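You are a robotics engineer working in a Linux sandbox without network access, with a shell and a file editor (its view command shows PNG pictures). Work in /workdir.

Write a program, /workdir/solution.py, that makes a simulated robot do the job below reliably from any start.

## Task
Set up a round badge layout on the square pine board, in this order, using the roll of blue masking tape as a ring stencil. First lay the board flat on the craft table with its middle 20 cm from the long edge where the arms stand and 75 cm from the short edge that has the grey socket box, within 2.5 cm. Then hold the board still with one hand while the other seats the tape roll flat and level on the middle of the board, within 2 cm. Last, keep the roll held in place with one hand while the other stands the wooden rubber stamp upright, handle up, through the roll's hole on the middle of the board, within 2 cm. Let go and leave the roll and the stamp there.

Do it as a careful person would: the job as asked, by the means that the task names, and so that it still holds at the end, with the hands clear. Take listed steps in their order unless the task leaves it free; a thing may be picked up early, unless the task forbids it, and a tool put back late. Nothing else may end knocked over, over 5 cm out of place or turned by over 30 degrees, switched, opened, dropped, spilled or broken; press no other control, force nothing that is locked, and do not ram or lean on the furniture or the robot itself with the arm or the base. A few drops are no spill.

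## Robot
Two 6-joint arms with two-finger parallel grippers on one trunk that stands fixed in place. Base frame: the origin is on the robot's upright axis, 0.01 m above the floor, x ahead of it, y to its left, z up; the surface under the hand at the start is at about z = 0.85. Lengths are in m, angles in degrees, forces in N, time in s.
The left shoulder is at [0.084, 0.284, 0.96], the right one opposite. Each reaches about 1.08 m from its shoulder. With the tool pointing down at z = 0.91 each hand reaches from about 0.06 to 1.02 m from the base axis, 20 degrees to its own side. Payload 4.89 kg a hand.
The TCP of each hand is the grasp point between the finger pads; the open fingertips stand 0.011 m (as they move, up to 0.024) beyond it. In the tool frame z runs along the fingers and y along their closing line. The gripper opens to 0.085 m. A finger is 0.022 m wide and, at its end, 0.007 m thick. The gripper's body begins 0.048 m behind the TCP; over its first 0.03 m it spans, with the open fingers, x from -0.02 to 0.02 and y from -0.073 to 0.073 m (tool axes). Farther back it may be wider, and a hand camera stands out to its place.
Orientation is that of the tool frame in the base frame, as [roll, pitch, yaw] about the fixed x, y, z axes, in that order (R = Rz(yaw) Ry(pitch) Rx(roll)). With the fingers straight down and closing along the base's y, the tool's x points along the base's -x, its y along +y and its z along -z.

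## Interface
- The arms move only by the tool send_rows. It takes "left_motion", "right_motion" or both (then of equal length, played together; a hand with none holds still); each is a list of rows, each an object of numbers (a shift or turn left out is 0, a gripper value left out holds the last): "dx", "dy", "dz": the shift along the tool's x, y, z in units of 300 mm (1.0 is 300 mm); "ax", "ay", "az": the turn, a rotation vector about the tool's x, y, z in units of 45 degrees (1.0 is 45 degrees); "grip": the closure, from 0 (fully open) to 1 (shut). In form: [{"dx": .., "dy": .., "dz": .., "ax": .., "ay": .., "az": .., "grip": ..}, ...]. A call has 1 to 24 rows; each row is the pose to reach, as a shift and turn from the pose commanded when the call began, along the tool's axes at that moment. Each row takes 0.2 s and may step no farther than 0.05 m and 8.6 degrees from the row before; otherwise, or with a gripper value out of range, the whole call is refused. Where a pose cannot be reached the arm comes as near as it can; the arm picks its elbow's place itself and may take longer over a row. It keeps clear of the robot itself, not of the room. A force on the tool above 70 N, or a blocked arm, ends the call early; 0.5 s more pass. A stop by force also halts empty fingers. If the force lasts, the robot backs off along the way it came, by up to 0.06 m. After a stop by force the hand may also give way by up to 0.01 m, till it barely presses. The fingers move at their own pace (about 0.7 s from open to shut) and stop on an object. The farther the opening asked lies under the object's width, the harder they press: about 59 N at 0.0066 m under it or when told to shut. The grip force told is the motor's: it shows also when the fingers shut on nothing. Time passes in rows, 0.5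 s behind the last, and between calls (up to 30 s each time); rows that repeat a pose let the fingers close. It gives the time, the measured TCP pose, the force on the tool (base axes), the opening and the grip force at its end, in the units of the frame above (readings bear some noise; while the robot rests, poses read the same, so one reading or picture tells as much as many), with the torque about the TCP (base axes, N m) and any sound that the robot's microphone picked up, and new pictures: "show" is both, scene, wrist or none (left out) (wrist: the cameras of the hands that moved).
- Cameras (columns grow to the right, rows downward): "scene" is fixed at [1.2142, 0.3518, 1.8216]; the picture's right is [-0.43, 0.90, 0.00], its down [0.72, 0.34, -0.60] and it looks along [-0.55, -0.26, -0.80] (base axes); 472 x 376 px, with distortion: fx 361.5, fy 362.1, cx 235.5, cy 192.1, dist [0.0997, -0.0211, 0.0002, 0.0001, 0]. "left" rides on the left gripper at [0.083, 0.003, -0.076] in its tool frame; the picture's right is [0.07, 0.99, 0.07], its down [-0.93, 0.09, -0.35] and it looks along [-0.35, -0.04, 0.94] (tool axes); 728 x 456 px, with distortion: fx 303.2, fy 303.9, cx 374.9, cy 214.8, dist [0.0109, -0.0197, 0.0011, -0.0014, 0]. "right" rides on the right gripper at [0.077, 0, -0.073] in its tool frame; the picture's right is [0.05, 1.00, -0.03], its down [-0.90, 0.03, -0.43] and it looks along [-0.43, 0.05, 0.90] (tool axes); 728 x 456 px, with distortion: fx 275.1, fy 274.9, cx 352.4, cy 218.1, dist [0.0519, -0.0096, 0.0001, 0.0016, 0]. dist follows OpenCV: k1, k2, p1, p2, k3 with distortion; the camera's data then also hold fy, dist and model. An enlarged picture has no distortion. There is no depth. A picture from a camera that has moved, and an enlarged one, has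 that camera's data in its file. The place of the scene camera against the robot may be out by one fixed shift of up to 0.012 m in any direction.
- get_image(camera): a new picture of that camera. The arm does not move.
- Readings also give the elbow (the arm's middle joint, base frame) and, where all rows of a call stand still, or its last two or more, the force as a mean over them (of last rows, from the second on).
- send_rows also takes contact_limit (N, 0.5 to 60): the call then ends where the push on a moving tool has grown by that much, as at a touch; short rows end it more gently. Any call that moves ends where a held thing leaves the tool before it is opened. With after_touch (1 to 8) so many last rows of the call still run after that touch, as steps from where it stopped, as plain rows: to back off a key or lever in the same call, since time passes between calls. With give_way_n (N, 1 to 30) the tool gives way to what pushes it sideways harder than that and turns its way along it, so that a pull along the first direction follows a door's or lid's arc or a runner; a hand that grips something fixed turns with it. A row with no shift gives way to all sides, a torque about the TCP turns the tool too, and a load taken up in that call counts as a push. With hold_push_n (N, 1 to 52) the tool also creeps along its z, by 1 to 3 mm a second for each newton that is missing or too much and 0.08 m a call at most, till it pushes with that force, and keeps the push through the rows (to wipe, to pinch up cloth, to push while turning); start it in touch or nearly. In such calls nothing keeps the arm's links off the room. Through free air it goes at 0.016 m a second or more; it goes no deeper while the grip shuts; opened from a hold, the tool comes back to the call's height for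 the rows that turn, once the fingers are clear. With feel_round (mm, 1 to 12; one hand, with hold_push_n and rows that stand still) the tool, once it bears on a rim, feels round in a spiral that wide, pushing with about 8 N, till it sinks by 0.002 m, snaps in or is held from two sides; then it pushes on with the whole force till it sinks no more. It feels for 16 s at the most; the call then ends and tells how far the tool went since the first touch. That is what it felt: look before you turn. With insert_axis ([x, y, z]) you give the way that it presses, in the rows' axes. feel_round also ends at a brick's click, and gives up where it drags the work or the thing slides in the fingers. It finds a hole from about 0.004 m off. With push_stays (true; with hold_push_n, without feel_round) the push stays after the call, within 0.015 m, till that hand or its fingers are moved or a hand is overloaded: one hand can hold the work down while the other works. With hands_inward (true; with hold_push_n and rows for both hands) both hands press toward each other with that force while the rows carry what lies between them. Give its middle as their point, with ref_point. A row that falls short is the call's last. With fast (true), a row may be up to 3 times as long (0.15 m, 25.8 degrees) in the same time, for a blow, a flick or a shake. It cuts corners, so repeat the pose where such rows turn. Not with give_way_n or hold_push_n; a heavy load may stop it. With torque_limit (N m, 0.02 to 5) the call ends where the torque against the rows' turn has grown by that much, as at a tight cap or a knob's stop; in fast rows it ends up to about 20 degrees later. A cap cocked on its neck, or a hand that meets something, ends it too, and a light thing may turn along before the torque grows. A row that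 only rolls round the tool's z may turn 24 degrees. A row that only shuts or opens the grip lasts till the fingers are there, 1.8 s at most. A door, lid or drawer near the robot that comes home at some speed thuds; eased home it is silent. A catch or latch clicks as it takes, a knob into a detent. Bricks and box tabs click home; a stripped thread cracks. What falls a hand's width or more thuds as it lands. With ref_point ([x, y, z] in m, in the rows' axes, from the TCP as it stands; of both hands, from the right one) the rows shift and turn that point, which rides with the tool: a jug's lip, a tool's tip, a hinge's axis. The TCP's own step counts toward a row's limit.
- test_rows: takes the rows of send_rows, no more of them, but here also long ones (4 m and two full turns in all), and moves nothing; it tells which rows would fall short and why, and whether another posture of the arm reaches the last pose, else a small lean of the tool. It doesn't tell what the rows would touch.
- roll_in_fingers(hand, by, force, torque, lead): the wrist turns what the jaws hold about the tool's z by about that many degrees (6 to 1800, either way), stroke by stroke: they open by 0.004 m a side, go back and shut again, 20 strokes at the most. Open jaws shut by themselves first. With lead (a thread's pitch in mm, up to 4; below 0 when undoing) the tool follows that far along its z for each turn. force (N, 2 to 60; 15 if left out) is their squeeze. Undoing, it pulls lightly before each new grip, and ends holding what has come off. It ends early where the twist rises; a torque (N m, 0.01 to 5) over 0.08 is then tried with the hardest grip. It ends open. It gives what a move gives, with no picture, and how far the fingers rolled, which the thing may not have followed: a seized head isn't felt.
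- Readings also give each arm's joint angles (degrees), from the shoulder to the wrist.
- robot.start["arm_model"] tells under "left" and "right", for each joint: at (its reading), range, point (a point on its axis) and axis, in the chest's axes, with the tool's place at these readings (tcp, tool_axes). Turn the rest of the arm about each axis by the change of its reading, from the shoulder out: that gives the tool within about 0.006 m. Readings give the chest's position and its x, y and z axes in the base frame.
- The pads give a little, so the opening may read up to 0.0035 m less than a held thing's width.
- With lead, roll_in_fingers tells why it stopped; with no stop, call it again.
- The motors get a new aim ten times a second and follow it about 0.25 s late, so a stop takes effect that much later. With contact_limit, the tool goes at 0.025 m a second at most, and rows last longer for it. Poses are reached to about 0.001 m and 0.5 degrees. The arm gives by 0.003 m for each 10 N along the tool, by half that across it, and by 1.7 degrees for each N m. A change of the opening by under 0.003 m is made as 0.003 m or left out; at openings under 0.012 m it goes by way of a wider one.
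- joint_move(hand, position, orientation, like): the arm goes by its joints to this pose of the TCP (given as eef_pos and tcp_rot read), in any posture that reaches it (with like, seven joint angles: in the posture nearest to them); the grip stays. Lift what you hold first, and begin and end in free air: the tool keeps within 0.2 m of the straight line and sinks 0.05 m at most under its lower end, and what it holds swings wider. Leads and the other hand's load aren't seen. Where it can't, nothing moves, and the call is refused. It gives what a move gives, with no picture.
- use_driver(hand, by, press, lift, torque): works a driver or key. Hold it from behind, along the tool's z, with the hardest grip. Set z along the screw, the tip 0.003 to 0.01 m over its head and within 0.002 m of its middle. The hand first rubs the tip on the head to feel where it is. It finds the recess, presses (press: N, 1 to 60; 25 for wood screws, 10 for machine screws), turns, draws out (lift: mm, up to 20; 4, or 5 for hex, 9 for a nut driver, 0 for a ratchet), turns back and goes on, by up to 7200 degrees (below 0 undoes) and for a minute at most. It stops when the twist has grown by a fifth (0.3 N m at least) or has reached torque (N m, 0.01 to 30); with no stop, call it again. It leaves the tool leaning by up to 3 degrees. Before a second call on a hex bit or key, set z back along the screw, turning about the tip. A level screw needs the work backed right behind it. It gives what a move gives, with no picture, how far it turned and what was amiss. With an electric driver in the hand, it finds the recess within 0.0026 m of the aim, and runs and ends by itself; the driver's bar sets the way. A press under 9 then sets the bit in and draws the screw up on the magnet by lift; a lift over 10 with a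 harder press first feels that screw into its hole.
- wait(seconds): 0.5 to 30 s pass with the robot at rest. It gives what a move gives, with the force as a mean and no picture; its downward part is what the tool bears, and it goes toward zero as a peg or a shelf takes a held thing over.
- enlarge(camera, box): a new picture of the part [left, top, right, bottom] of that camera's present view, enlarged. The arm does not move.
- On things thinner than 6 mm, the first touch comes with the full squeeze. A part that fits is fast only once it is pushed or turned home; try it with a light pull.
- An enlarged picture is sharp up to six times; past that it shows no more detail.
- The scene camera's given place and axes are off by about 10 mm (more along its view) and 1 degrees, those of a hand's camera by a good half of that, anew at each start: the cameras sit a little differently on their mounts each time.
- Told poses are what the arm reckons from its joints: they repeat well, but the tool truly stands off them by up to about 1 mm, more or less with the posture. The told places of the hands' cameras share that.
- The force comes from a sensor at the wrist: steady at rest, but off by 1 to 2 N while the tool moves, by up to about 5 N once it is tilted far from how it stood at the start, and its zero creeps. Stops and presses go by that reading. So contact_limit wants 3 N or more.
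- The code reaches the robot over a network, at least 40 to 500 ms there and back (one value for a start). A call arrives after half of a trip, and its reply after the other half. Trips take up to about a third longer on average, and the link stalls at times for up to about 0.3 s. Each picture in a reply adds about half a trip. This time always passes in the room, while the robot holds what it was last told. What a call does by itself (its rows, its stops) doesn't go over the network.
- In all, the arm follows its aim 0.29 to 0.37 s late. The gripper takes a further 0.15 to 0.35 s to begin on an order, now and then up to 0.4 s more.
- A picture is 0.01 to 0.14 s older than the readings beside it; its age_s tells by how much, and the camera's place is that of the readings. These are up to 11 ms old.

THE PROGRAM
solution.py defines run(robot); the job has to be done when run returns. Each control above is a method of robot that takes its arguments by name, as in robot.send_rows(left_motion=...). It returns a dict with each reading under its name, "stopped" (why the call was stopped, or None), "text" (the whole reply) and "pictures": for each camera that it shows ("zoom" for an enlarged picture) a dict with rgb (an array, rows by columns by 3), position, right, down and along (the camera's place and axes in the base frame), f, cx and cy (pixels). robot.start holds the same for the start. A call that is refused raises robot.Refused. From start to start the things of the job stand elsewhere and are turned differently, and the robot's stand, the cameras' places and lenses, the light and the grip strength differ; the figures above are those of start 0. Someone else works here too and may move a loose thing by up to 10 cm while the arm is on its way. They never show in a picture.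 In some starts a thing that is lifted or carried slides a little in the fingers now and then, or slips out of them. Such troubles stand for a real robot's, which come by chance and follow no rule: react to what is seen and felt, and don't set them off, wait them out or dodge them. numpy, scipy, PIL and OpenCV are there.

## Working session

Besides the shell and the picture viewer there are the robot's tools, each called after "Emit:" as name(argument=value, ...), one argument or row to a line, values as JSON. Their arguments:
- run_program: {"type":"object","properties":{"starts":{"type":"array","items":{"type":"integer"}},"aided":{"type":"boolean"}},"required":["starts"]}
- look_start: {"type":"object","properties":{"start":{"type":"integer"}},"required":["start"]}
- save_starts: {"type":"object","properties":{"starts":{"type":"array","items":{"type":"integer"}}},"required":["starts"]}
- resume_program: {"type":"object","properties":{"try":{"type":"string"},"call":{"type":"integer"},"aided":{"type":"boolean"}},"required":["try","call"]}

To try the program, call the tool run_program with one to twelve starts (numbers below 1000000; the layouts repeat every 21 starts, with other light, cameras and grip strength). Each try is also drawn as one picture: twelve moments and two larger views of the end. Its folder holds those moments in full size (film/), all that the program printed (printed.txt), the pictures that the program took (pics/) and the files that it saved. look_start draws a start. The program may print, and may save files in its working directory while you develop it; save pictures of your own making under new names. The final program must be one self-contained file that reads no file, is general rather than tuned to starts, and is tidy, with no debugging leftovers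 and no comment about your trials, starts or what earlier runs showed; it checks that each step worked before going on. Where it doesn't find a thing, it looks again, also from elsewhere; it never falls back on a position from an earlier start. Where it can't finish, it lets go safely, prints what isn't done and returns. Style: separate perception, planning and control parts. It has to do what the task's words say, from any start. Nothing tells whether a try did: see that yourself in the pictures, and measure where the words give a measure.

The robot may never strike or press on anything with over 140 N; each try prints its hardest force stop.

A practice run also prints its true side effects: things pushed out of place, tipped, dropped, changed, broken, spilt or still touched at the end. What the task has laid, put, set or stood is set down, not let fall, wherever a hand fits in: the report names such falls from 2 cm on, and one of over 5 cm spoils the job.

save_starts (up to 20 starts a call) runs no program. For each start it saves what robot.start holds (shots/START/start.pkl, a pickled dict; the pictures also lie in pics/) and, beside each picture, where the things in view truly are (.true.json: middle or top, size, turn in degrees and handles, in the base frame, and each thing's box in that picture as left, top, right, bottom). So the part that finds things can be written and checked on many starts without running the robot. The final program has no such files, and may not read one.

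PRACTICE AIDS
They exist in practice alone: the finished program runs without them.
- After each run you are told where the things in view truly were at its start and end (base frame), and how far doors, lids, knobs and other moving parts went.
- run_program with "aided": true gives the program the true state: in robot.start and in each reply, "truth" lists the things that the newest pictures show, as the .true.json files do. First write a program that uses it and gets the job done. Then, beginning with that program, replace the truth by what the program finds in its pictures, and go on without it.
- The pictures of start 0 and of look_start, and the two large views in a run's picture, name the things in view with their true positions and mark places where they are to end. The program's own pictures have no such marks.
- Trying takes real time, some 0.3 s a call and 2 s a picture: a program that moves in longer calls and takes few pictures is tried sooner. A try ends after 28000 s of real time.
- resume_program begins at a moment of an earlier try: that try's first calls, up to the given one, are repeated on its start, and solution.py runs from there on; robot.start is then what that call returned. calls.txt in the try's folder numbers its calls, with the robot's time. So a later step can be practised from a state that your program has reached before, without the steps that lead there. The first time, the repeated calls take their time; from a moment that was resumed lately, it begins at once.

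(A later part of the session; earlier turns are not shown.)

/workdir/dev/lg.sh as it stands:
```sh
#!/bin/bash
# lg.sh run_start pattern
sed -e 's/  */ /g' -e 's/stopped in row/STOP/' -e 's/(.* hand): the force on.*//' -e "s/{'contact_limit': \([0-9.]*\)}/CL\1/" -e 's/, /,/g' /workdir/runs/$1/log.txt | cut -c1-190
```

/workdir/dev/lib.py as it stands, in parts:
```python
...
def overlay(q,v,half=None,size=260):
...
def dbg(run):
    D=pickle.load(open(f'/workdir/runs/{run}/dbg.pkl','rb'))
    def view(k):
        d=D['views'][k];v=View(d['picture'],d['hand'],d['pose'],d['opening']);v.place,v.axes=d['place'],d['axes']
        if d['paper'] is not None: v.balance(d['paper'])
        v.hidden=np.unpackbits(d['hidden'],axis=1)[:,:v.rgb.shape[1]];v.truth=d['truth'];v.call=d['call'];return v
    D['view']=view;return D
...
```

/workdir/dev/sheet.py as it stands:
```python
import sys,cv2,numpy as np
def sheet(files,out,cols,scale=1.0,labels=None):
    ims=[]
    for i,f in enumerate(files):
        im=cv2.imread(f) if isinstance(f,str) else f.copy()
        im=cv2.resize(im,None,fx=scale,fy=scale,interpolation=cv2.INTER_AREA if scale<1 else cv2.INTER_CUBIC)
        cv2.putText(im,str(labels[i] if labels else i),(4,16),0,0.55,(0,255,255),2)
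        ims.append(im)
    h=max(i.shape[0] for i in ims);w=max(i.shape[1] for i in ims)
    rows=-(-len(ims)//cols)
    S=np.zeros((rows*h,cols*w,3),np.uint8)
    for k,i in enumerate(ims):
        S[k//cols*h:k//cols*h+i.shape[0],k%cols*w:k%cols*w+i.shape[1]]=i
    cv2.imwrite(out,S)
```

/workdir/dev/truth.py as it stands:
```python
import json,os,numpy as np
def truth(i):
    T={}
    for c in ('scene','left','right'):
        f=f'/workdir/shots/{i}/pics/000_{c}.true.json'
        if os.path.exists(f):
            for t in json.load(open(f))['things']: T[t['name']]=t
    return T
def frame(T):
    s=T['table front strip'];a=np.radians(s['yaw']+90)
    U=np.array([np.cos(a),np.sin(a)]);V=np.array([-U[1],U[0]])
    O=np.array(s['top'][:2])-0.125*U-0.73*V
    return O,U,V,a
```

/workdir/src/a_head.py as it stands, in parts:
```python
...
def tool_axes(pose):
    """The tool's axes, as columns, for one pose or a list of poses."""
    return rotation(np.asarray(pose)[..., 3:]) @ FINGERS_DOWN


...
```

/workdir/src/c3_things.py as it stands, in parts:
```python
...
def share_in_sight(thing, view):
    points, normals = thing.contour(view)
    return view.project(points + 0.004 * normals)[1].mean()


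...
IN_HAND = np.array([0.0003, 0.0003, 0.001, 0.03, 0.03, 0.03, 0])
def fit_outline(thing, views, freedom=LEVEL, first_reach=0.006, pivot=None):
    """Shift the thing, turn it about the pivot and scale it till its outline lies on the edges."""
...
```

Emit:
run_program(
  starts=[2,7,10,14,8,3],
  aided=true,
)

```text
start 2: the program ran to its end; ended at 342 s after 132 calls; force stops 0; side effects: none; picture: runs/016_start2/film.png
truly, at the start (base frame, m): square pine plaque middle [0.726, 0.272, 0.873], turned 102.0 degrees; table front strip top [0.731, 0.052, 0.867], turned -89.0 degrees; masking tape middle [0.71, -0.248, 0.88], turned -101.0 degrees; rubber stamp middle [0.754, -0.442, 0.906], turned -70.0 degrees
truly, at the end (base frame, m): square pine plaque middle [0.808, 0.074, 0.873], turned 115.0 degrees; table front strip top [0.731, 0.052, 0.867], turned -89.0 degrees; masking tape middle [0.808, 0.076, 0.892], turned -101.0 degrees; rubber stamp middle [0.808, 0.076, 0.918], turned -174.0 degrees; glue bottle nozzle cap middle [0.913, 0.461, 1.07], turned -49.0 degrees
truly, parts that move: heat tool switch slides from 0 (shut) to 9 (open) mm: 0 at the start, 0 to 0 on the way, 0 at the end
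Setback: stopped in row 18 (right hand): the held thing left the tool; the commanded pose is now the measured one.
Done: the board is on its mark, with the tape roll and the stamp on its middle.

start 7: the program ran to its end; ended at 259 s after 117 calls; force stops 0; side effects: none; picture: runs/016_start7/film.png
truly, at the start (base frame, m): square pine plaque middle [0.733, 0.268, 0.874], turned 89.0 degrees; table front strip top [0.725, -0.044, 0.868], turned -93.0 degrees; masking tape middle [0.802, -0.504, 0.881], turned -94.0 degrees; rubber stamp middle [0.711, -0.543, 0.907], turned -97.0 degrees; mug middle [0.677, -0.282, 0.919], turned -113.0 degrees
truly, at the end (base frame, m): square pine plaque middle [0.792, -0.03, 0.874], turned 97.0 degrees; table front strip top [0.725, -0.044, 0.868], turned -93.0 degrees; masking tape middle [0.791, -0.03, 0.893], turned -98.0 degrees; rubber stamp middle [0.789, -0.031, 0.919], turned -40.0 degrees; mug middle [0.677, -0.282, 0.919], turned -113.0 degrees
truly, parts that move: heat tool switch slides from 0 (shut) to 9 (open) mm: 0 at the start, 0 to 0 on the way, 0 at the end
Done: the board is on its mark, with the tape roll and the stamp on its middle.

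start 10: the program ran to its end; ended at 509 s after 196 calls; force stops 0; side effects: stamp tipped; picture: runs/016_start10/film.png
truly, at the start (base frame, m): square pine plaque middle [0.771, 0.35, 0.859], turned 88.0 degrees; table front strip top [0.682, 0.01, 0.853], turned -94.0 degrees; masking tape middle [0.637, -0.156, 0.865], turned -127.0 degrees; rubber stamp middle [0.723, -0.578, 0.892], turned -113.0 degrees; dark blue felt squeegee middle [0.872, -0.281, 0.855], turned -82.0 degrees
truly, at the end (base frame, m): square pine plaque middle [0.746, 0.022, 0.859], turned 83.0 degrees; table front strip top [0.682, 0.01, 0.853], turned -94.0 degrees; masking tape middle [0.745, 0.021, 0.877], turned -127.0 degrees; rubber stamp middle [0.723, 0.013, 0.892], turned -30.0 degrees
truly, parts that move: heat tool switch slides from 0 (shut) to 9 (open) mm: 0 at the start, 0 to 0 on the way, 0 at the end
Setback: stopped in row 14 (right hand): the held thing left the tool; the commanded pose is now the measured one.
Setback: the right hand fell short.
Setback: there is no room for the hands at the stamp and the tape roll.
Setback: there is no room for the hands at the stamp and the tape roll.
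Setback: there is no room for the hands at the stamp and the tape roll.
Setback: there is no room for the hands at the stamp and the tape roll.
Setback: there is no room for the hands at the stamp and the tape roll.
Setback: there is no room for the hands at the stamp and the tape roll.
Setback: there is no room for the hands at the stamp and the tape roll.
Setback: there is no room for the hands at the stamp and the tape roll.
Not done: placing the stamp, because there were too many setbacks.

start 14: the program ran to its end; ended at 318 s after 128 calls; force stops 0; side effects: none; picture: runs/016_start14/film.png
truly, at the start (base frame, m): square pine plaque middle [0.717, 0.204, 0.866], turned -141.0 degrees; table front strip top [0.747, 0.08, 0.86], turned -83.0 degrees; masking tape middle [0.736, -0.226, 0.872], turned 14.0 degrees; rubber stamp middle [0.863, -0.441, 0.899], turned -79.0 degrees; glue bottle nozzle cap middle [0.906, -0.137, 1.062], turned -80.0 degrees; glue stick middle [0.884, -0.296, 0.908], turned 47.0 degrees; big white glue bottle middle [0.906, -0.137, 0.954], turned -80.0 degrees; stain bottle nozzle cap middle [0.649, 0.455, 1.036], turned -80.0 degrees; brown stain squeeze bottle middle [0.645, 0.454, 0.94], turned -80.0 degrees
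truly, at the end (base frame, m): square pine plaque middle [0.815, 0.101, 0.866], turned -137.0 degrees; table front strip top [0.747, 0.08, 0.86], turned -83.0 degrees; masking tape middle [0.814, 0.101, 0.884], turned 13.0 degrees; rubber stamp middle [0.815, 0.101, 0.911], turned 149.0 degrees; stain bottle nozzle cap middle [0.649, 0.455, 1.036], turned -80.0 degrees; brown stain squeeze bottle middle [0.645, 0.454, 0.94], turned -80.0 degrees
truly, parts that move: heat tool switch slides from 0 (shut) to 9 (open) mm: 0 at the start, 0 to 0 on the way, 0 at the end
Setback: stopped in row 13 (right hand): the held thing left the tool; the commanded pose is now the measured one.
Done: the board is on its mark, with the tape roll and the stamp on its middle.

start 8: the program ran to its end; ended at 270 s after 107 calls; force stops 0; side effects: none; picture: runs/016_start8/film.png
truly, at the start (base frame, m): 
truly, at the end (base frame, m): square pine plaque middle [0.77, -0.029, 0.858], turned 108.0 degrees; table front strip top [0.697, -0.042, 0.852], turned -94.0 degrees; masking tape middle [0.769, -0.029, 0.877], turned -127.0 degrees; rubber stamp middle [0.767, -0.029, 0.903], turned -69.0 degrees; glue bottle nozzle cap middle [0.688, -0.382, 1.055], turned -16.0 degrees; big white glue bottle middle [0.688, -0.382, 0.946], turned -16.0 degrees; mug middle [0.795, 0.523, 0.901], turned -8.0 degrees
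truly, parts that move: heat tool switch slides from 0 (shut) to 9 (open) mm: 0 at the start, 0 to 0 on the way, 0 at the end
Done: the board is on its mark, with the tape roll and the stamp on its middle.

start 3: the program ran to its end; ended at 260 s after 107 calls; force stops 0; side effects: none; picture: runs/016_start3/film.png
truly, at the start (base frame, m): square pine plaque middle [0.667, 0.289, 0.871], turned 7.0 degrees; table front strip top [0.675, 0.055, 0.865], turned -92.0 degrees; masking tape middle [0.75, -0.138, 0.877], turned 19.0 degrees; rubber stamp middle [0.735, -0.31, 0.904], turned -75.0 degrees; stain bottle nozzle cap middle [0.609, -0.43, 1.041], turned 68.0 degrees; brown stain squeeze bottle middle [0.612, -0.432, 0.945], turned 68.0 degrees; wide flat glue brush middle [0.868, 0.205, 0.871], turned 22.0 degrees; lid middle [0.72, 0.585, 0.978], turned 123.0 degrees; tea tin middle [0.72, 0.585, 0.925], turned 123.0 degrees
truly, at the end (base frame, m): square pine plaque middle [0.753, 0.066, 0.871], turned -6.0 degrees; table front strip top [0.675, 0.055, 0.865], turned -92.0 degrees; masking tape middle [0.752, 0.066, 0.889], turned 20.0 degrees; rubber stamp middle [0.752, 0.067, 0.916], turned 101.0 degrees; stain bottle nozzle cap middle [0.609, -0.43, 1.041], turned 68.0 degrees; brown stain squeeze bottle middle [0.612, -0.432, 0.945], turned 68.0 degrees; lid middle [0.72, 0.585, 0.978], turned 123.0 degrees; tea tin middle [0.72, 0.585, 0.925], turned 123.0 degrees
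truly, parts that move: heat tool switch slides from 0 (shut) to 9 (open) mm: 0 at the start, 0 to 0 on the way, 0 at the end
Done: the board is on its mark, with the tape roll and the stamp on its middle.
```

```bash
cd /workdir; for s in 2 7 10 14 8 3; do echo == $s; dev/lg.sh 016_start$s | grep -E 'INHAND|ROUTE|left the|True|NOT F' | cut -c1-150; done; dev/lg.sh 016_start10 | awk '/left the tool/{f=1} f' | grep -v '^park' | head -70 | cut -c1-150
```

```text
== 2
 #44 t109.0 l n5 g {'hold_push_n': 8,'push_stays': True} [ 0.834 0.175 0.904 -15.2 -0.2 -12.4 ] w0.0 F[-1.6,0.1,7.7] T[0.02,0.02,0.01] oF0.4 
INHAND v25 tape roll used True q1.00 shift [ 0.1 -0.3 -0.5] tilt 0.4 err [-0.3 -0.4 -0. ] blind [-0.5 -0.2 0.5] truetilt 0 age 0
 #74 t179.4 l n5 g {'hold_push_n': 8,'push_stays': True} [ 0.823 0.133 0.925 -14.8 -0.1 -42.5 ] w0.0 F[-3.8,0.0,8.4] T[-0.14,-0.22,0.24] oF0.0 
 #85 t210.6 r n24 g [ 0.774 -0.108 0.991 31.8 -22.1 0.3 ] w0.0052 F[0.6,0.1,-1.0] T[0.01,0.01,0.04] oF8.0 STOP 18 (right hand): the held thing left th
TROUBLE in set_down STOP 18 (right hand): the held thing left the tool; the commanded pose is now the measured one
TROUBLE in stand_stamp STOP 18 (right hand): the held thing left the tool; the commanded pose is now the measured one
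 #102 t259.9 l n5 g {'hold_push_n': 8,'push_stays': True} [ 0.794 0.128 0.928 15. 0. -22.2 ] w0.0 F[-2.8,0.3,7.5] T[-0.07,-0.14,0.08] oF0.0 
INHAND v39 stamp used False q0.95 shift [0. 0. 0.] tilt 0.1 err [-0.7 -1. -1.4] blind [-0.7 -1. -1.4] truetilt 1 age 0
== 7
CONTRA v18 True board [0.732 0.267 0.867] yaw -1 s0.994 q1.00 err [ 0.1 54.3] -0d tilt 0 age 0
 #63 t136.4 l n5 g {'hold_push_n': 8,'push_stays': True} [ 0.842 0.059 0.904 -30.3 -0.1 -11.9 ] w0.0 F[-1.0,0.1,8.5] T[0.05,0.07,-0.03] oF0.1 
ROUTE cost 0.0 max 1.5 end 1.5
INHAND v27 tape roll used True q1.00 shift [ 0.1 -0.2 -0.5] tilt 1.5 err [ 1.1 -0.1 -1.6] blind [ 0.8 0.2 -1.1] truetilt 2 age 0
ROUTE cost 1.4 max 1.5 end 1.5
 #87 t191.1 l n5 g {'hold_push_n': 8,'push_stays': True} [ 0.79 0.032 0.926 0.2 0. -42. ] w0.0 F[0.8,1.0,8.1] T[0.15,0.11,-0.06] oF0.4 
ROUTE cost 0.0 max 1.1 end 1.1
INHAND v34 stamp used True q0.97 shift [ 1.5 1.5 -0.9] tilt 2.1 err [ 0.3 -0. -2.2] blind [-0.3 -0.6 -1.3] truetilt 0 age 0
ROUTE cost 0.0 max 1.1 end 1.1
== 10
 #44 t96.0 l n5 g {'hold_push_n': 8,'push_stays': True} [ 0.818 0.094 0.888 135. 0.1 11.7 ] w0.0 F[-1.5,0.3,7.7] T[0.04,0.03,0.01] oF-0.7 
ROUTE cost 0.0 max 1.9 end 1.9
INHAND v23 tape roll used True q1.00 shift [-0.5 -0. -1. ] tilt 0.7 err [ 1. 0.6 -0.1] blind [1.5 0.5 0.9] truetilt 0 age 0
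ROUTE cost 1.5 max 1.9 end 1.9
 #67 t145.9 l n5 g {'hold_push_n': 8,'push_stays': True} [ 0.776 0.075 0.91 150. -0.1 42.1 ] w0.0 F[-3.7,1.0,8.7] T[-0.16,-0.12,0.16] oF-1.2 
ROUTE cost 0.0 max 1.7 end 1.7
 #77 t171.1 r n24 g [ 0.732 -0.329 0.97 9.4 -10. -0.6 ] w0.0 F[-0.1,-0.7,0.3] T[0.11,-0.01,0.02] oF8.7 STOP 14 (right hand): the held thing left the t
TROUBLE in set_down STOP 14 (right hand): the held thing left the tool; the commanded pose is now the measured one
TROUBLE in stand_stamp STOP 14 (right hand): the held thing left the tool; the commanded pose is now the measured one
 #94 t214.4 l n5 g {'hold_push_n': 8,'push_stays': True} [ 0.771 0.066 0.914 -29.8 -0.2 -12. ] w0.0 F[-1.8,1.2,7.7] T[-0.08,-0.01,0.01] oF-1.1 
ROUTE cost 0.0 max 8.3 end 8.3
INHAND v37 stamp used True q0.61 shift [-0. 2.5 -0. ] tilt 2.2 err [-2.8 -4.2 -3. ] blind [-2.9 -5.2 -2.9] truetilt 15 age 0
ROUTE cost 3.9 max 5.8 end 5.8
ROUTE cost 4.1 max 5.4 end 5.4
INHAND v39 stamp used False q0.61 shift [0. 0. 0.] tilt 0.3 err [ 14.5 18.9 -12.9] blind [ 14.5 18.9 -12.9] truetilt 73 age 0
ROUTE cost 6.6 max 6.8 end 6.8
SEE v41 stamp NOT FOUND
SEE v42 stamp NOT FOUND
SEE v42 stamp NOT FOUND
SEE v43 stamp NOT FOUND
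SEE v43 stamp NOT FOUND
SEE v44 stamp NOT FOUND
SEE v44 stamp NOT FOUND
== 14
 #44 t100.0 l n5 g {'hold_push_n': 8,'push_stays': True} [ 0.839 0.192 0.894 -15. 0.1 -12. ] w0.0 F[-1.0,-0.7,8.3] T[0.11,0.13,0.0] oF0.2 
ROUTE cost 0.0 max 5.1 end 5.1
INHAND v23 tape roll used True q0.99 shift [-0.9 -1.6 -3.2] tilt 3.3 err [ 0.1 -0.6 -0.4] blind [0.4 0.7 2.8] truetilt 3 age 0
ROUTE cost 2.7 max 4.8 end 4.8
 #67 t154.3 l n5 g {'hold_push_n': 8,'push_stays': True} [ 0.843 0.15 0.918 -29.9 -0.1 -32. ] w0.0 F[-0.3,-1.7,8.7] T[0.15,0.17,-0.07] oF0.3 
 #79 t184.2 r n24 g [ 0.792 -0.247 0.982 21.3 -30.2 0.1 ] w0.0 F[0.3,0.9,1.2] T[-0.17,0.11,0.01] oF9.1 STOP 13 (right hand): the held thing left the t
TROUBLE in set_down STOP 13 (right hand): the held thing left the tool; the commanded pose is now the measured one
TROUBLE in stand_stamp STOP 13 (right hand): the held thing left the tool; the commanded pose is now the measured one
 #96 t229.3 l n5 g {'hold_push_n': 8,'push_stays': True} [ 0.841 0.146 0.919 -30.5 0. -22.3 ] w0.0 F[-1.3,-0.9,7.9] T[0.09,0.08,0.01] oF0.0 
INHAND v37 stamp used True q0.88 shift [-0.7 -2. -0.5] tilt 2.1 err [-0.3 -0.3 -1.7] blind [-0. 0.4 -1.1] truetilt 1 age 0
== 8
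 #54 t131.5 l n5 g {'hold_push_n': 8,'push_stays': True} [ 0.823 0.062 0.888 -30. 0. -11.8 ] w0.0 F[-1.5,0.8,7.6] T[-0.08,0.04,0.04] oF-0.6 
INHAND v25 tape roll used True q1.00 shift [ 0.6 -1.2 -1. ] tilt 1.0 err [-26.7 204.7 39.5] blind [-27.3 205.8 40.5] truetilt 0 age 16
 #79 t197.9 l n5 g {'hold_push_n': 8,'push_stays': True} [ 0.8 0.024 0.91 -30. -0.1 -42.1 ] w0.0 F[0.1,1.4,7.4] T[-0.22,0.22,0.03] oF-0.3 
INHAND v32 stamp used True q1.00 shift [ 1.2 0.2 -0.7] tilt 1.4 err [115.3 223.9 53.1] blind [114.8 223.8 53.7] truetilt 0 age 42
== 3
 #53 t126.8 l n5 g {'hold_push_n': 8,'push_stays': True} [ 0.824 0.138 0.9 -45.1 -0.1 -11.8 ] w0.0 F[-2.5,0.7,8.4] T[-0.02,-0.1,0.02] oF-0.4 
ROUTE cost 0.0 max 1.4 end 1.4
INHAND v25 tape roll used True q1.00 shift [ 0.2 -0.7 -0.9] tilt 0.4 err [-0.1 1.4 0. ] blind [-0.3 2. 1. ] truetilt 1 age 0
ROUTE cost 1.4 max 1.4 end 1.4
 #76 t181.2 l n5 g {'hold_push_n': 8,'push_stays': True} [ 0.781 0.118 0.922 -30.3 -0.1 -42.3 ] w0.0 F[-2.3,0.4,8.9] T[0.0,-0.15,0.12] oF-0.3 
ROUTE cost 0.0 max 1.9 end 1.9
INHAND v32 stamp used True q1.00 shift [ 0.5 -1.6 0.2] tilt 1.8 err [-1.4 0.1 1.3] blind [-1.6 0.6 1.1] truetilt 0 age 0
ROUTE cost 1.8 max 1.8 end 1.8
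 #77 t171.1 r n24 g [ 0.732 -0.329 0.97 9.4 -10. -0.6 ] w0.0 F[-0.1,-0.7,0.3] T[0.11,-0.01,0.02] oF8.7 STOP 14 (right hand): the held thing left the t
TROUBLE in set_down STOP 14 (right hand): the held thing left the tool; the commanded pose is now the measured one
 #78 t173.0 r n3 g0.31 [ 0.732 -0.33 0.97 9.4 -10. -0.5 ] w0.0585 F[-0.5,-0.2,-0.6] T[0.04,-0.07,0.01] oF8.7 
 #79 t175.4 r n8 g [ 0.731 -0.329 1.035 9.4 -10. -0.5 ] w0.0585 F[-0.7,-0.3,-1.4] T[0.06,-0.14,0.0] oF8.6 
 #80 t176.9 l n4 g [ 0.776 0.075 0.931 150. -0.3 41.9 ] w0.0 F[-2.2,1.0,-0.5] T[-0.09,-0.19,0.22] oF-0.9 
TROUBLE in stand_stamp STOP 14 (right hand): the held thing left the tool; the commanded pose is now the measured one
review
 #81 t180.3 r n13 g [ 0.52 -0.439 1.19 -0. 0. 0.1 ] w0.0585 F[0.7,0.1,-0.1] T[0.01,0.1,0.0] oF-0.1 
locate left board
 #82 t184.5 l n17 g [ 0.698 0.04 1.047 135.1 20.3 -0.2 ] w0.0 F[-1.0,2.2,-0.7] T[-0.32,-0.14,-0.05] oF-0.5 
SEE v30 board [0.747 0.023 0.854] yaw 83 s0.987 q1.00 err [-0.1 -0.2] 0d tilt 0 age 0
locate left tape roll
 #84 t187.1 l n7 g [ 0.702 0.043 0.967 135. 20.1 0.4 ] w0.0 F[-1.0,2.3,-0.6] T[-0.33,-0.14,-0.04] oF-1.0 
SEE v31 tape roll [0.746 0.023 0.866] yaw -0 s0.996 q1.00 err [-0. -0.4] 0d tilt 0 age 0
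 #86 t192.8 l n24 g [ 0.541 0.392 1.166 15.6 2.3 0.1 ] w0.0 F[0.2,0.5,0.3] T[-0.04,0.03,-0.01] oF-0.5 
 #87 t194.6 l n5 g [0.52 0.441 1.191 0.2 0.2 0.3 ] w0.0 F[0.6,0.8,0.1] T[-0.1,0.09,0.0] oF-0.4 
locate right stamp
 #88 t198.6 r n15 g [ 0.789 -0.341 0.983 0. 10.1 -0.2 ] w0.0585 F[0.2,0.3,-1.0] T[-0.05,0.06,0.0] oF0.2 
SEE v32 stamp [ 0.749 -0.373 0.868] yaw 88 s1.005 q0.94 err [-41.4 1. ] 0d tilt 89 age 0
stand_stamp
holding left tape roll 
 #90 t203.6 r n15 g [ 0.52 -0.44 1.189 -0. 0. 0.2 ] w0.0585 F[0.1,-0.4,-1.0] T[0.08,0.03,0.0] oF0.0 
 #91 t208.2 l n19 g [ 0.769 0.064 0.961 -30.3 0. -12. ] w0.0 F[-0.6,1.0,0.0] T[-0.11,-0.07,0.03] oF-1.3 
 #92 t212.5 l n19 g CL4.5 [ 0.771 0.066 0.914 -29.8 -0.1 -12. ] w0.0 F[-0.4,0.7,1.0] T[-0.07,-0.04,0.02] oF-1.3 STOP 19 
TOUCH -1.8
CONTRA v33 False tape roll [0.746 0.023 0.866] yaw -0 s0.996 q1.00 err [-0. -0.4] 0d tilt 0 age 0
 #94 t214.4 l n5 g {'hold_push_n': 8,'push_stays': True} [ 0.771 0.066 0.914 -29.8 -0.2 -12. ] w0.0 F[-1.8,1.2,7.7] T[-0.08,-0.01,0.01] oF-1.1 
locate right tape roll
 #95 t219.0 r n19 g [ 0.757 -0.057 0.96 -60. 20.1 9.9 ] w0.0585 F[-0.8,-0.9,-0.1] T[0.13,-0.11,-0.03] oF7.6 
SEE v34 tape roll [0.746 0.023 0.866] yaw -0 s1.000 q1.00 err [-0.5 -0.1] 0d tilt 0 age 0
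take right stamp 
 #97 t223.0 r n15 g [ 0.814 -0.375 0.947 -1.8 18.1 -0.1 ] w0.0585 F[0.0,1.3,-1.6] T[-0.17,0.08,0.07] oF7.7 
SEE v35 stamp [ 0.748 -0.373 0.868] yaw 88 s1.016 q0.92 err [-41.7 1.5] -0d tilt 89 age 0
 #99 t228.4 r n18 g CL4.5 [ 0.813 -0.375 0.882 -1.7 17.6 0.2 ] w0.058 F[0.2,-0.4,-1.2] T[0.06,0.08,0.0] oF7.6 
TOUCH None
CONTRA v36 False stamp [ 0.748 -0.373 0.868] yaw 88 s1.016 q0.92 err [-41.7 1.5] -0d tilt 89 age 0
 #101 t230.5 r n3 g1.0 [ 0.814 -0.375 0.881 -1.7 17.6 0.2 ] w0.0311 F[0.0,-0.1,-0.4] T[0.0,0.03,0.02] oF7.7 
set_down right stamp 
 #102 t232.2 r n5 g [ 0.813 -0.375 0.911 -1.7 17.6 0.2 ] w0.0311 F[0.8,1.4,-2.4] T[-0.2,0.17,0.05] oF7.9 
ROUTE cost 0.0 max 8.3 end 8.3
 #103 t239.1 r n24 g [ 0.746 -0.077 0.991 47.4 -22.2 -0.7 ] w0.0311 F[-0.1,-0.7,-0.3] T[0.11,-0.01,0.06] oF7.9 
 #104 t242.5 r n13 g [ 0.739 0.012 0.973 60.1 -70.4 -1.9 ] w0.0308 F[-4.5,-9.7,-2.3] T[-0.09,0.13,0.28] oF7.4 
INHAND v37 stamp used True q0.61 shift [-0. 2.5 -0. ] tilt 2.2 err [-2.8 -4.2 -3. ] blind [-2.9 -5.2 -2.9] truetilt 15 age 0
ROUTE cost 3.9 max 5.8 end 5.8
 #108 t245.9 r n5 g [ 0.739 0.013 0.975 59.6 -68.3 -4.5 ] w0.0308 F[-6.7,-13.0,-4.0] T[0.03,0.16,0.34] oF7.4 
 #109 t247.2 r n22 g CL4.5 [ 0.739 0.013 0.972 59.8 -68.1 -4.8 ] w0.0305 F[-3.8,-6.5,-5.1] T[-0.1,0.12,0.24] oF7.2 STOP 4 
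TOUCH 40.1
 #110 t248.8 r n4 g [ 0.738 0.012 1.004 59.9 -68.2 -4.9 ] w0.0305 F[-5.1,-9.1,-2.7] T[0.03,0.07,0.32] oF7.5 
ROUTE cost 4.1 max 5.4 end 5.4
 #111 t255.7 r n24 g [ 0.686 -0.033 1.013 71.9 -54.2 -5. ] w0.0305 F[-0.4,-2.8,0.1] T[0.15,0.0,0.16] oF7.9 
 #112 t258.0 r n8 g [ 0.739 0.013 0.976 59.7 -68.8 -4.9 ] w0.0305 F[-4.7,-6.9,-0.1] T[0.05,0.0,0.24] oF7.3 
INHAND v39 stamp used False q0.61 shift [0. 0. 0.] tilt 0.3 err [ 14.5 18.9 -12.9] blind [ 14.5 18.9 -12.9] truetilt 73 age 0
ROUTE cost 6.6 max 6.8 end 6.8
 #116 t261.5 r n5 g [ 0.739 0.013 0.975 60.2 -68.2 -5.5 ] w0.0305 F[-3.8,-7.7,0.8] T[0.04,0.04,0.23] oF7.0 
 #117 t266.8 r n22 g CL4.5 [ 0.739 0.015 0.922 59.5 -68.3 -4.2 ] w0.0308 F[-1.4,-5.1,2.1] T[-0.01,0.15,0.36] oF9.2 STOP 22 
TOUCH -10.0
 #118 t268.7 r n3 g0.31 [ 0.739 0.015 0.923 59.5 -68.3 -4.1 ] w0.058 F[-0.7,-3.8,1.9] T[0.02,0.08,0.28] oF7.4 
 #119 t271.1 r n8 g [ 0.739 0.016 0.987 59.5 -68.3 -4.2 ] w0.0585 F[-0.2,-4.1,0.2] T[0.13,0.03,0.36] oF7.2 
locate right stamp
 #120 t277.5 r n24 g [ 0.647 -0.153 1.143 32.5 -53.6 -8. ] w0.0585 F[-1.7,-2.8,0.8] T[0.16,-0.02,0.3] oF7.3 
 #121 t283.0 r n24 g [ 0.698 -0.104 1.113 -22.3 -10.8 -13.3 ] w0.0585 F[-0.1,0.6,-1.1] T[-0.13,-0.03,0.02] oF7.3 
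 #122 t288.6 r n24 g [ 0.656 -0.005 1.135 100.3 2.4 -19.2 ] w0.0585 F[-0.9,-0.7,-0.6] T[0.09,-0.14,0.04] oF7.3 
 #123 t291.5 r n11 g [ 0.678 0.018 0.991 150.4 10.2 -19.6 ] w0.0585 F[-0.9,-0.8,0.3] T[0.11,-0.09,0.04] oF7.3 
SEE v41 stamp NOT FOUND
 #125 t295.0 r n7 g [ 0.615 0.025 1.037 149.8 29.7 -20.4 ] w0.0585 F[-1.5,-1.5,-0.2] T[0.18,-0.16,0.15] oF8.2 
SEE v42 stamp NOT FOUND
SEE v42 stamp NOT FOUND
 #127 t303.2 r n11 g [ 0.732 -0.043 1.071 149.6 -9.8 -19.8 ] w0.0585 F[-0.9,-0.4,-1.3] T[0.11,-0.13,-0.04] oF7.4 
SEE v43 stamp NOT FOUND
SEE v43 stamp NOT FOUND
```

View /workdir/runs/016_start10/film.png

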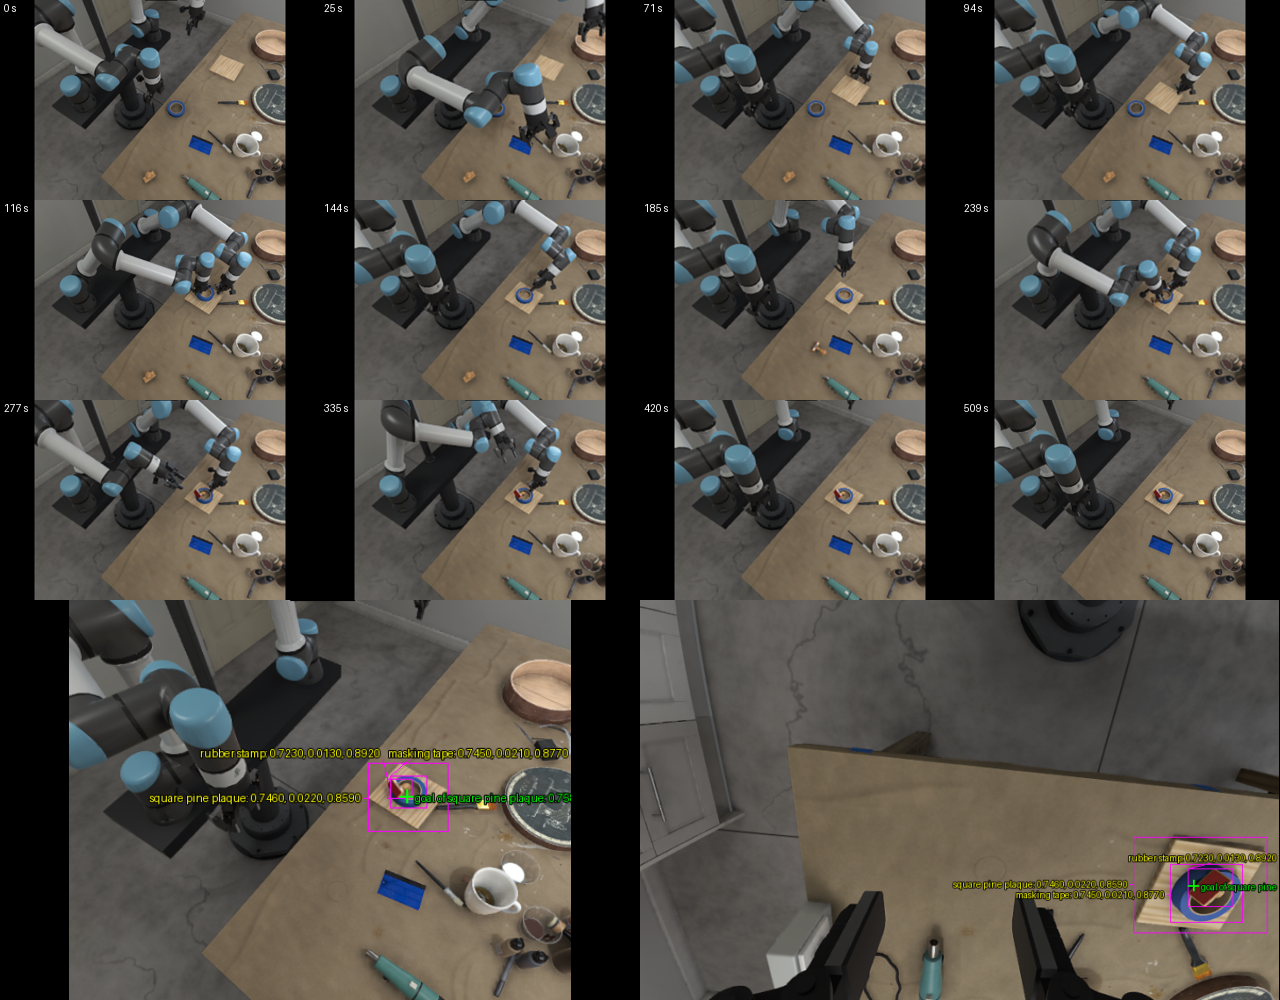

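```bash
cd /workdir && cat > dev/t_inhand.py <<'EOF'
from lib import *
def cases(runs):
    for r in runs:
        D=dbg(r)
        for k,n,e,h,pose,t,call in D['grasps']:
            V=[D['view'](k),D['view'](k+1)];V.sort(key=lambda v:v.hand!=h)
            yield r,k,globals()[n](**e),pose,V,(t if t and t['call']==call else None)
if __name__=='__main__':
  ims=[]
  for r,k,e,pose,V,t in cases([f'016_start{i}' for i in (2,7,10,14,8,3)]):
    if isinstance(e,Roll): continue
    pads=pose[:3]+.008*tool_axes(pose)[:,2];s=f'{r[9:]} {k} sight {[round(share_in_sight(e,v),2).item() for v in V]}'
    for vs in (V[:1],V[1:],V):
        f=fit_outline(e,vs,IN_HAND,.005,pads);s+=f' | q{f.support:.2f} {((f.foot-e.foot)*1000).round(1)} t{f.tilt:.1f}'
    print(s);ims+=[overlay(e,v,size=300,half=150) for v in V]
  sheet(ims,'/workdir/view/a.png',6,1)
EOF
python dev/t_inhand.py
```

```text
2 39 sight [0.01, 0.26] | q0.00 [0. 0. 0.] t0.1 | q0.00 [0. 0. 0.] t0.1 | q0.00 [0. 0. 0.] t0.1
7 34 sight [0.43, 0.28] | q0.97 [ 1.5  1.5 -0.9] t2.1 | q0.00 [0. 0. 0.] t0.1 | q0.97 [ 1.5  1.5 -0.9] t2.1
10 37 sight [0.39, 0.36] | q0.64 [-0.3  2.8 -0.1] t2.5 | q0.00 [0. 0. 0.] t0.0 | q0.61 [-0.   2.5 -0. ] t2.2
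10 39 sight [0.39, 0.34] | q0.38 [ 0.6 -0.2 -0.5] t0.7 | q0.00 [0. 0. 0.] t0.3 | q0.38 [ 0.6 -0.2 -0.5] t0.7
14 37 sight [0.58, 0.38] | q0.98 [ 0.1 -0.7 -1.2] t0.9 | q0.00 [0. 0. 0.] t0.1 | q0.88 [-0.7 -2.  -0.5] t2.1
8 32 sight [0.49, 0.39] | q1.00 [ 1.2  0.2 -0.7] t1.4 | q0.00 [0. 0. 0.] t0.2 | q1.00 [ 1.2  0.2 -0.7] t1.4
3 32 sight [0.43, 0.23] | q1.00 [ 0.5 -1.6  0.2] t1.8 | q0.00 [0. 0. 0.] t0.2 | q1.00 [ 0.5 -1.6  0.2] t1.8
```

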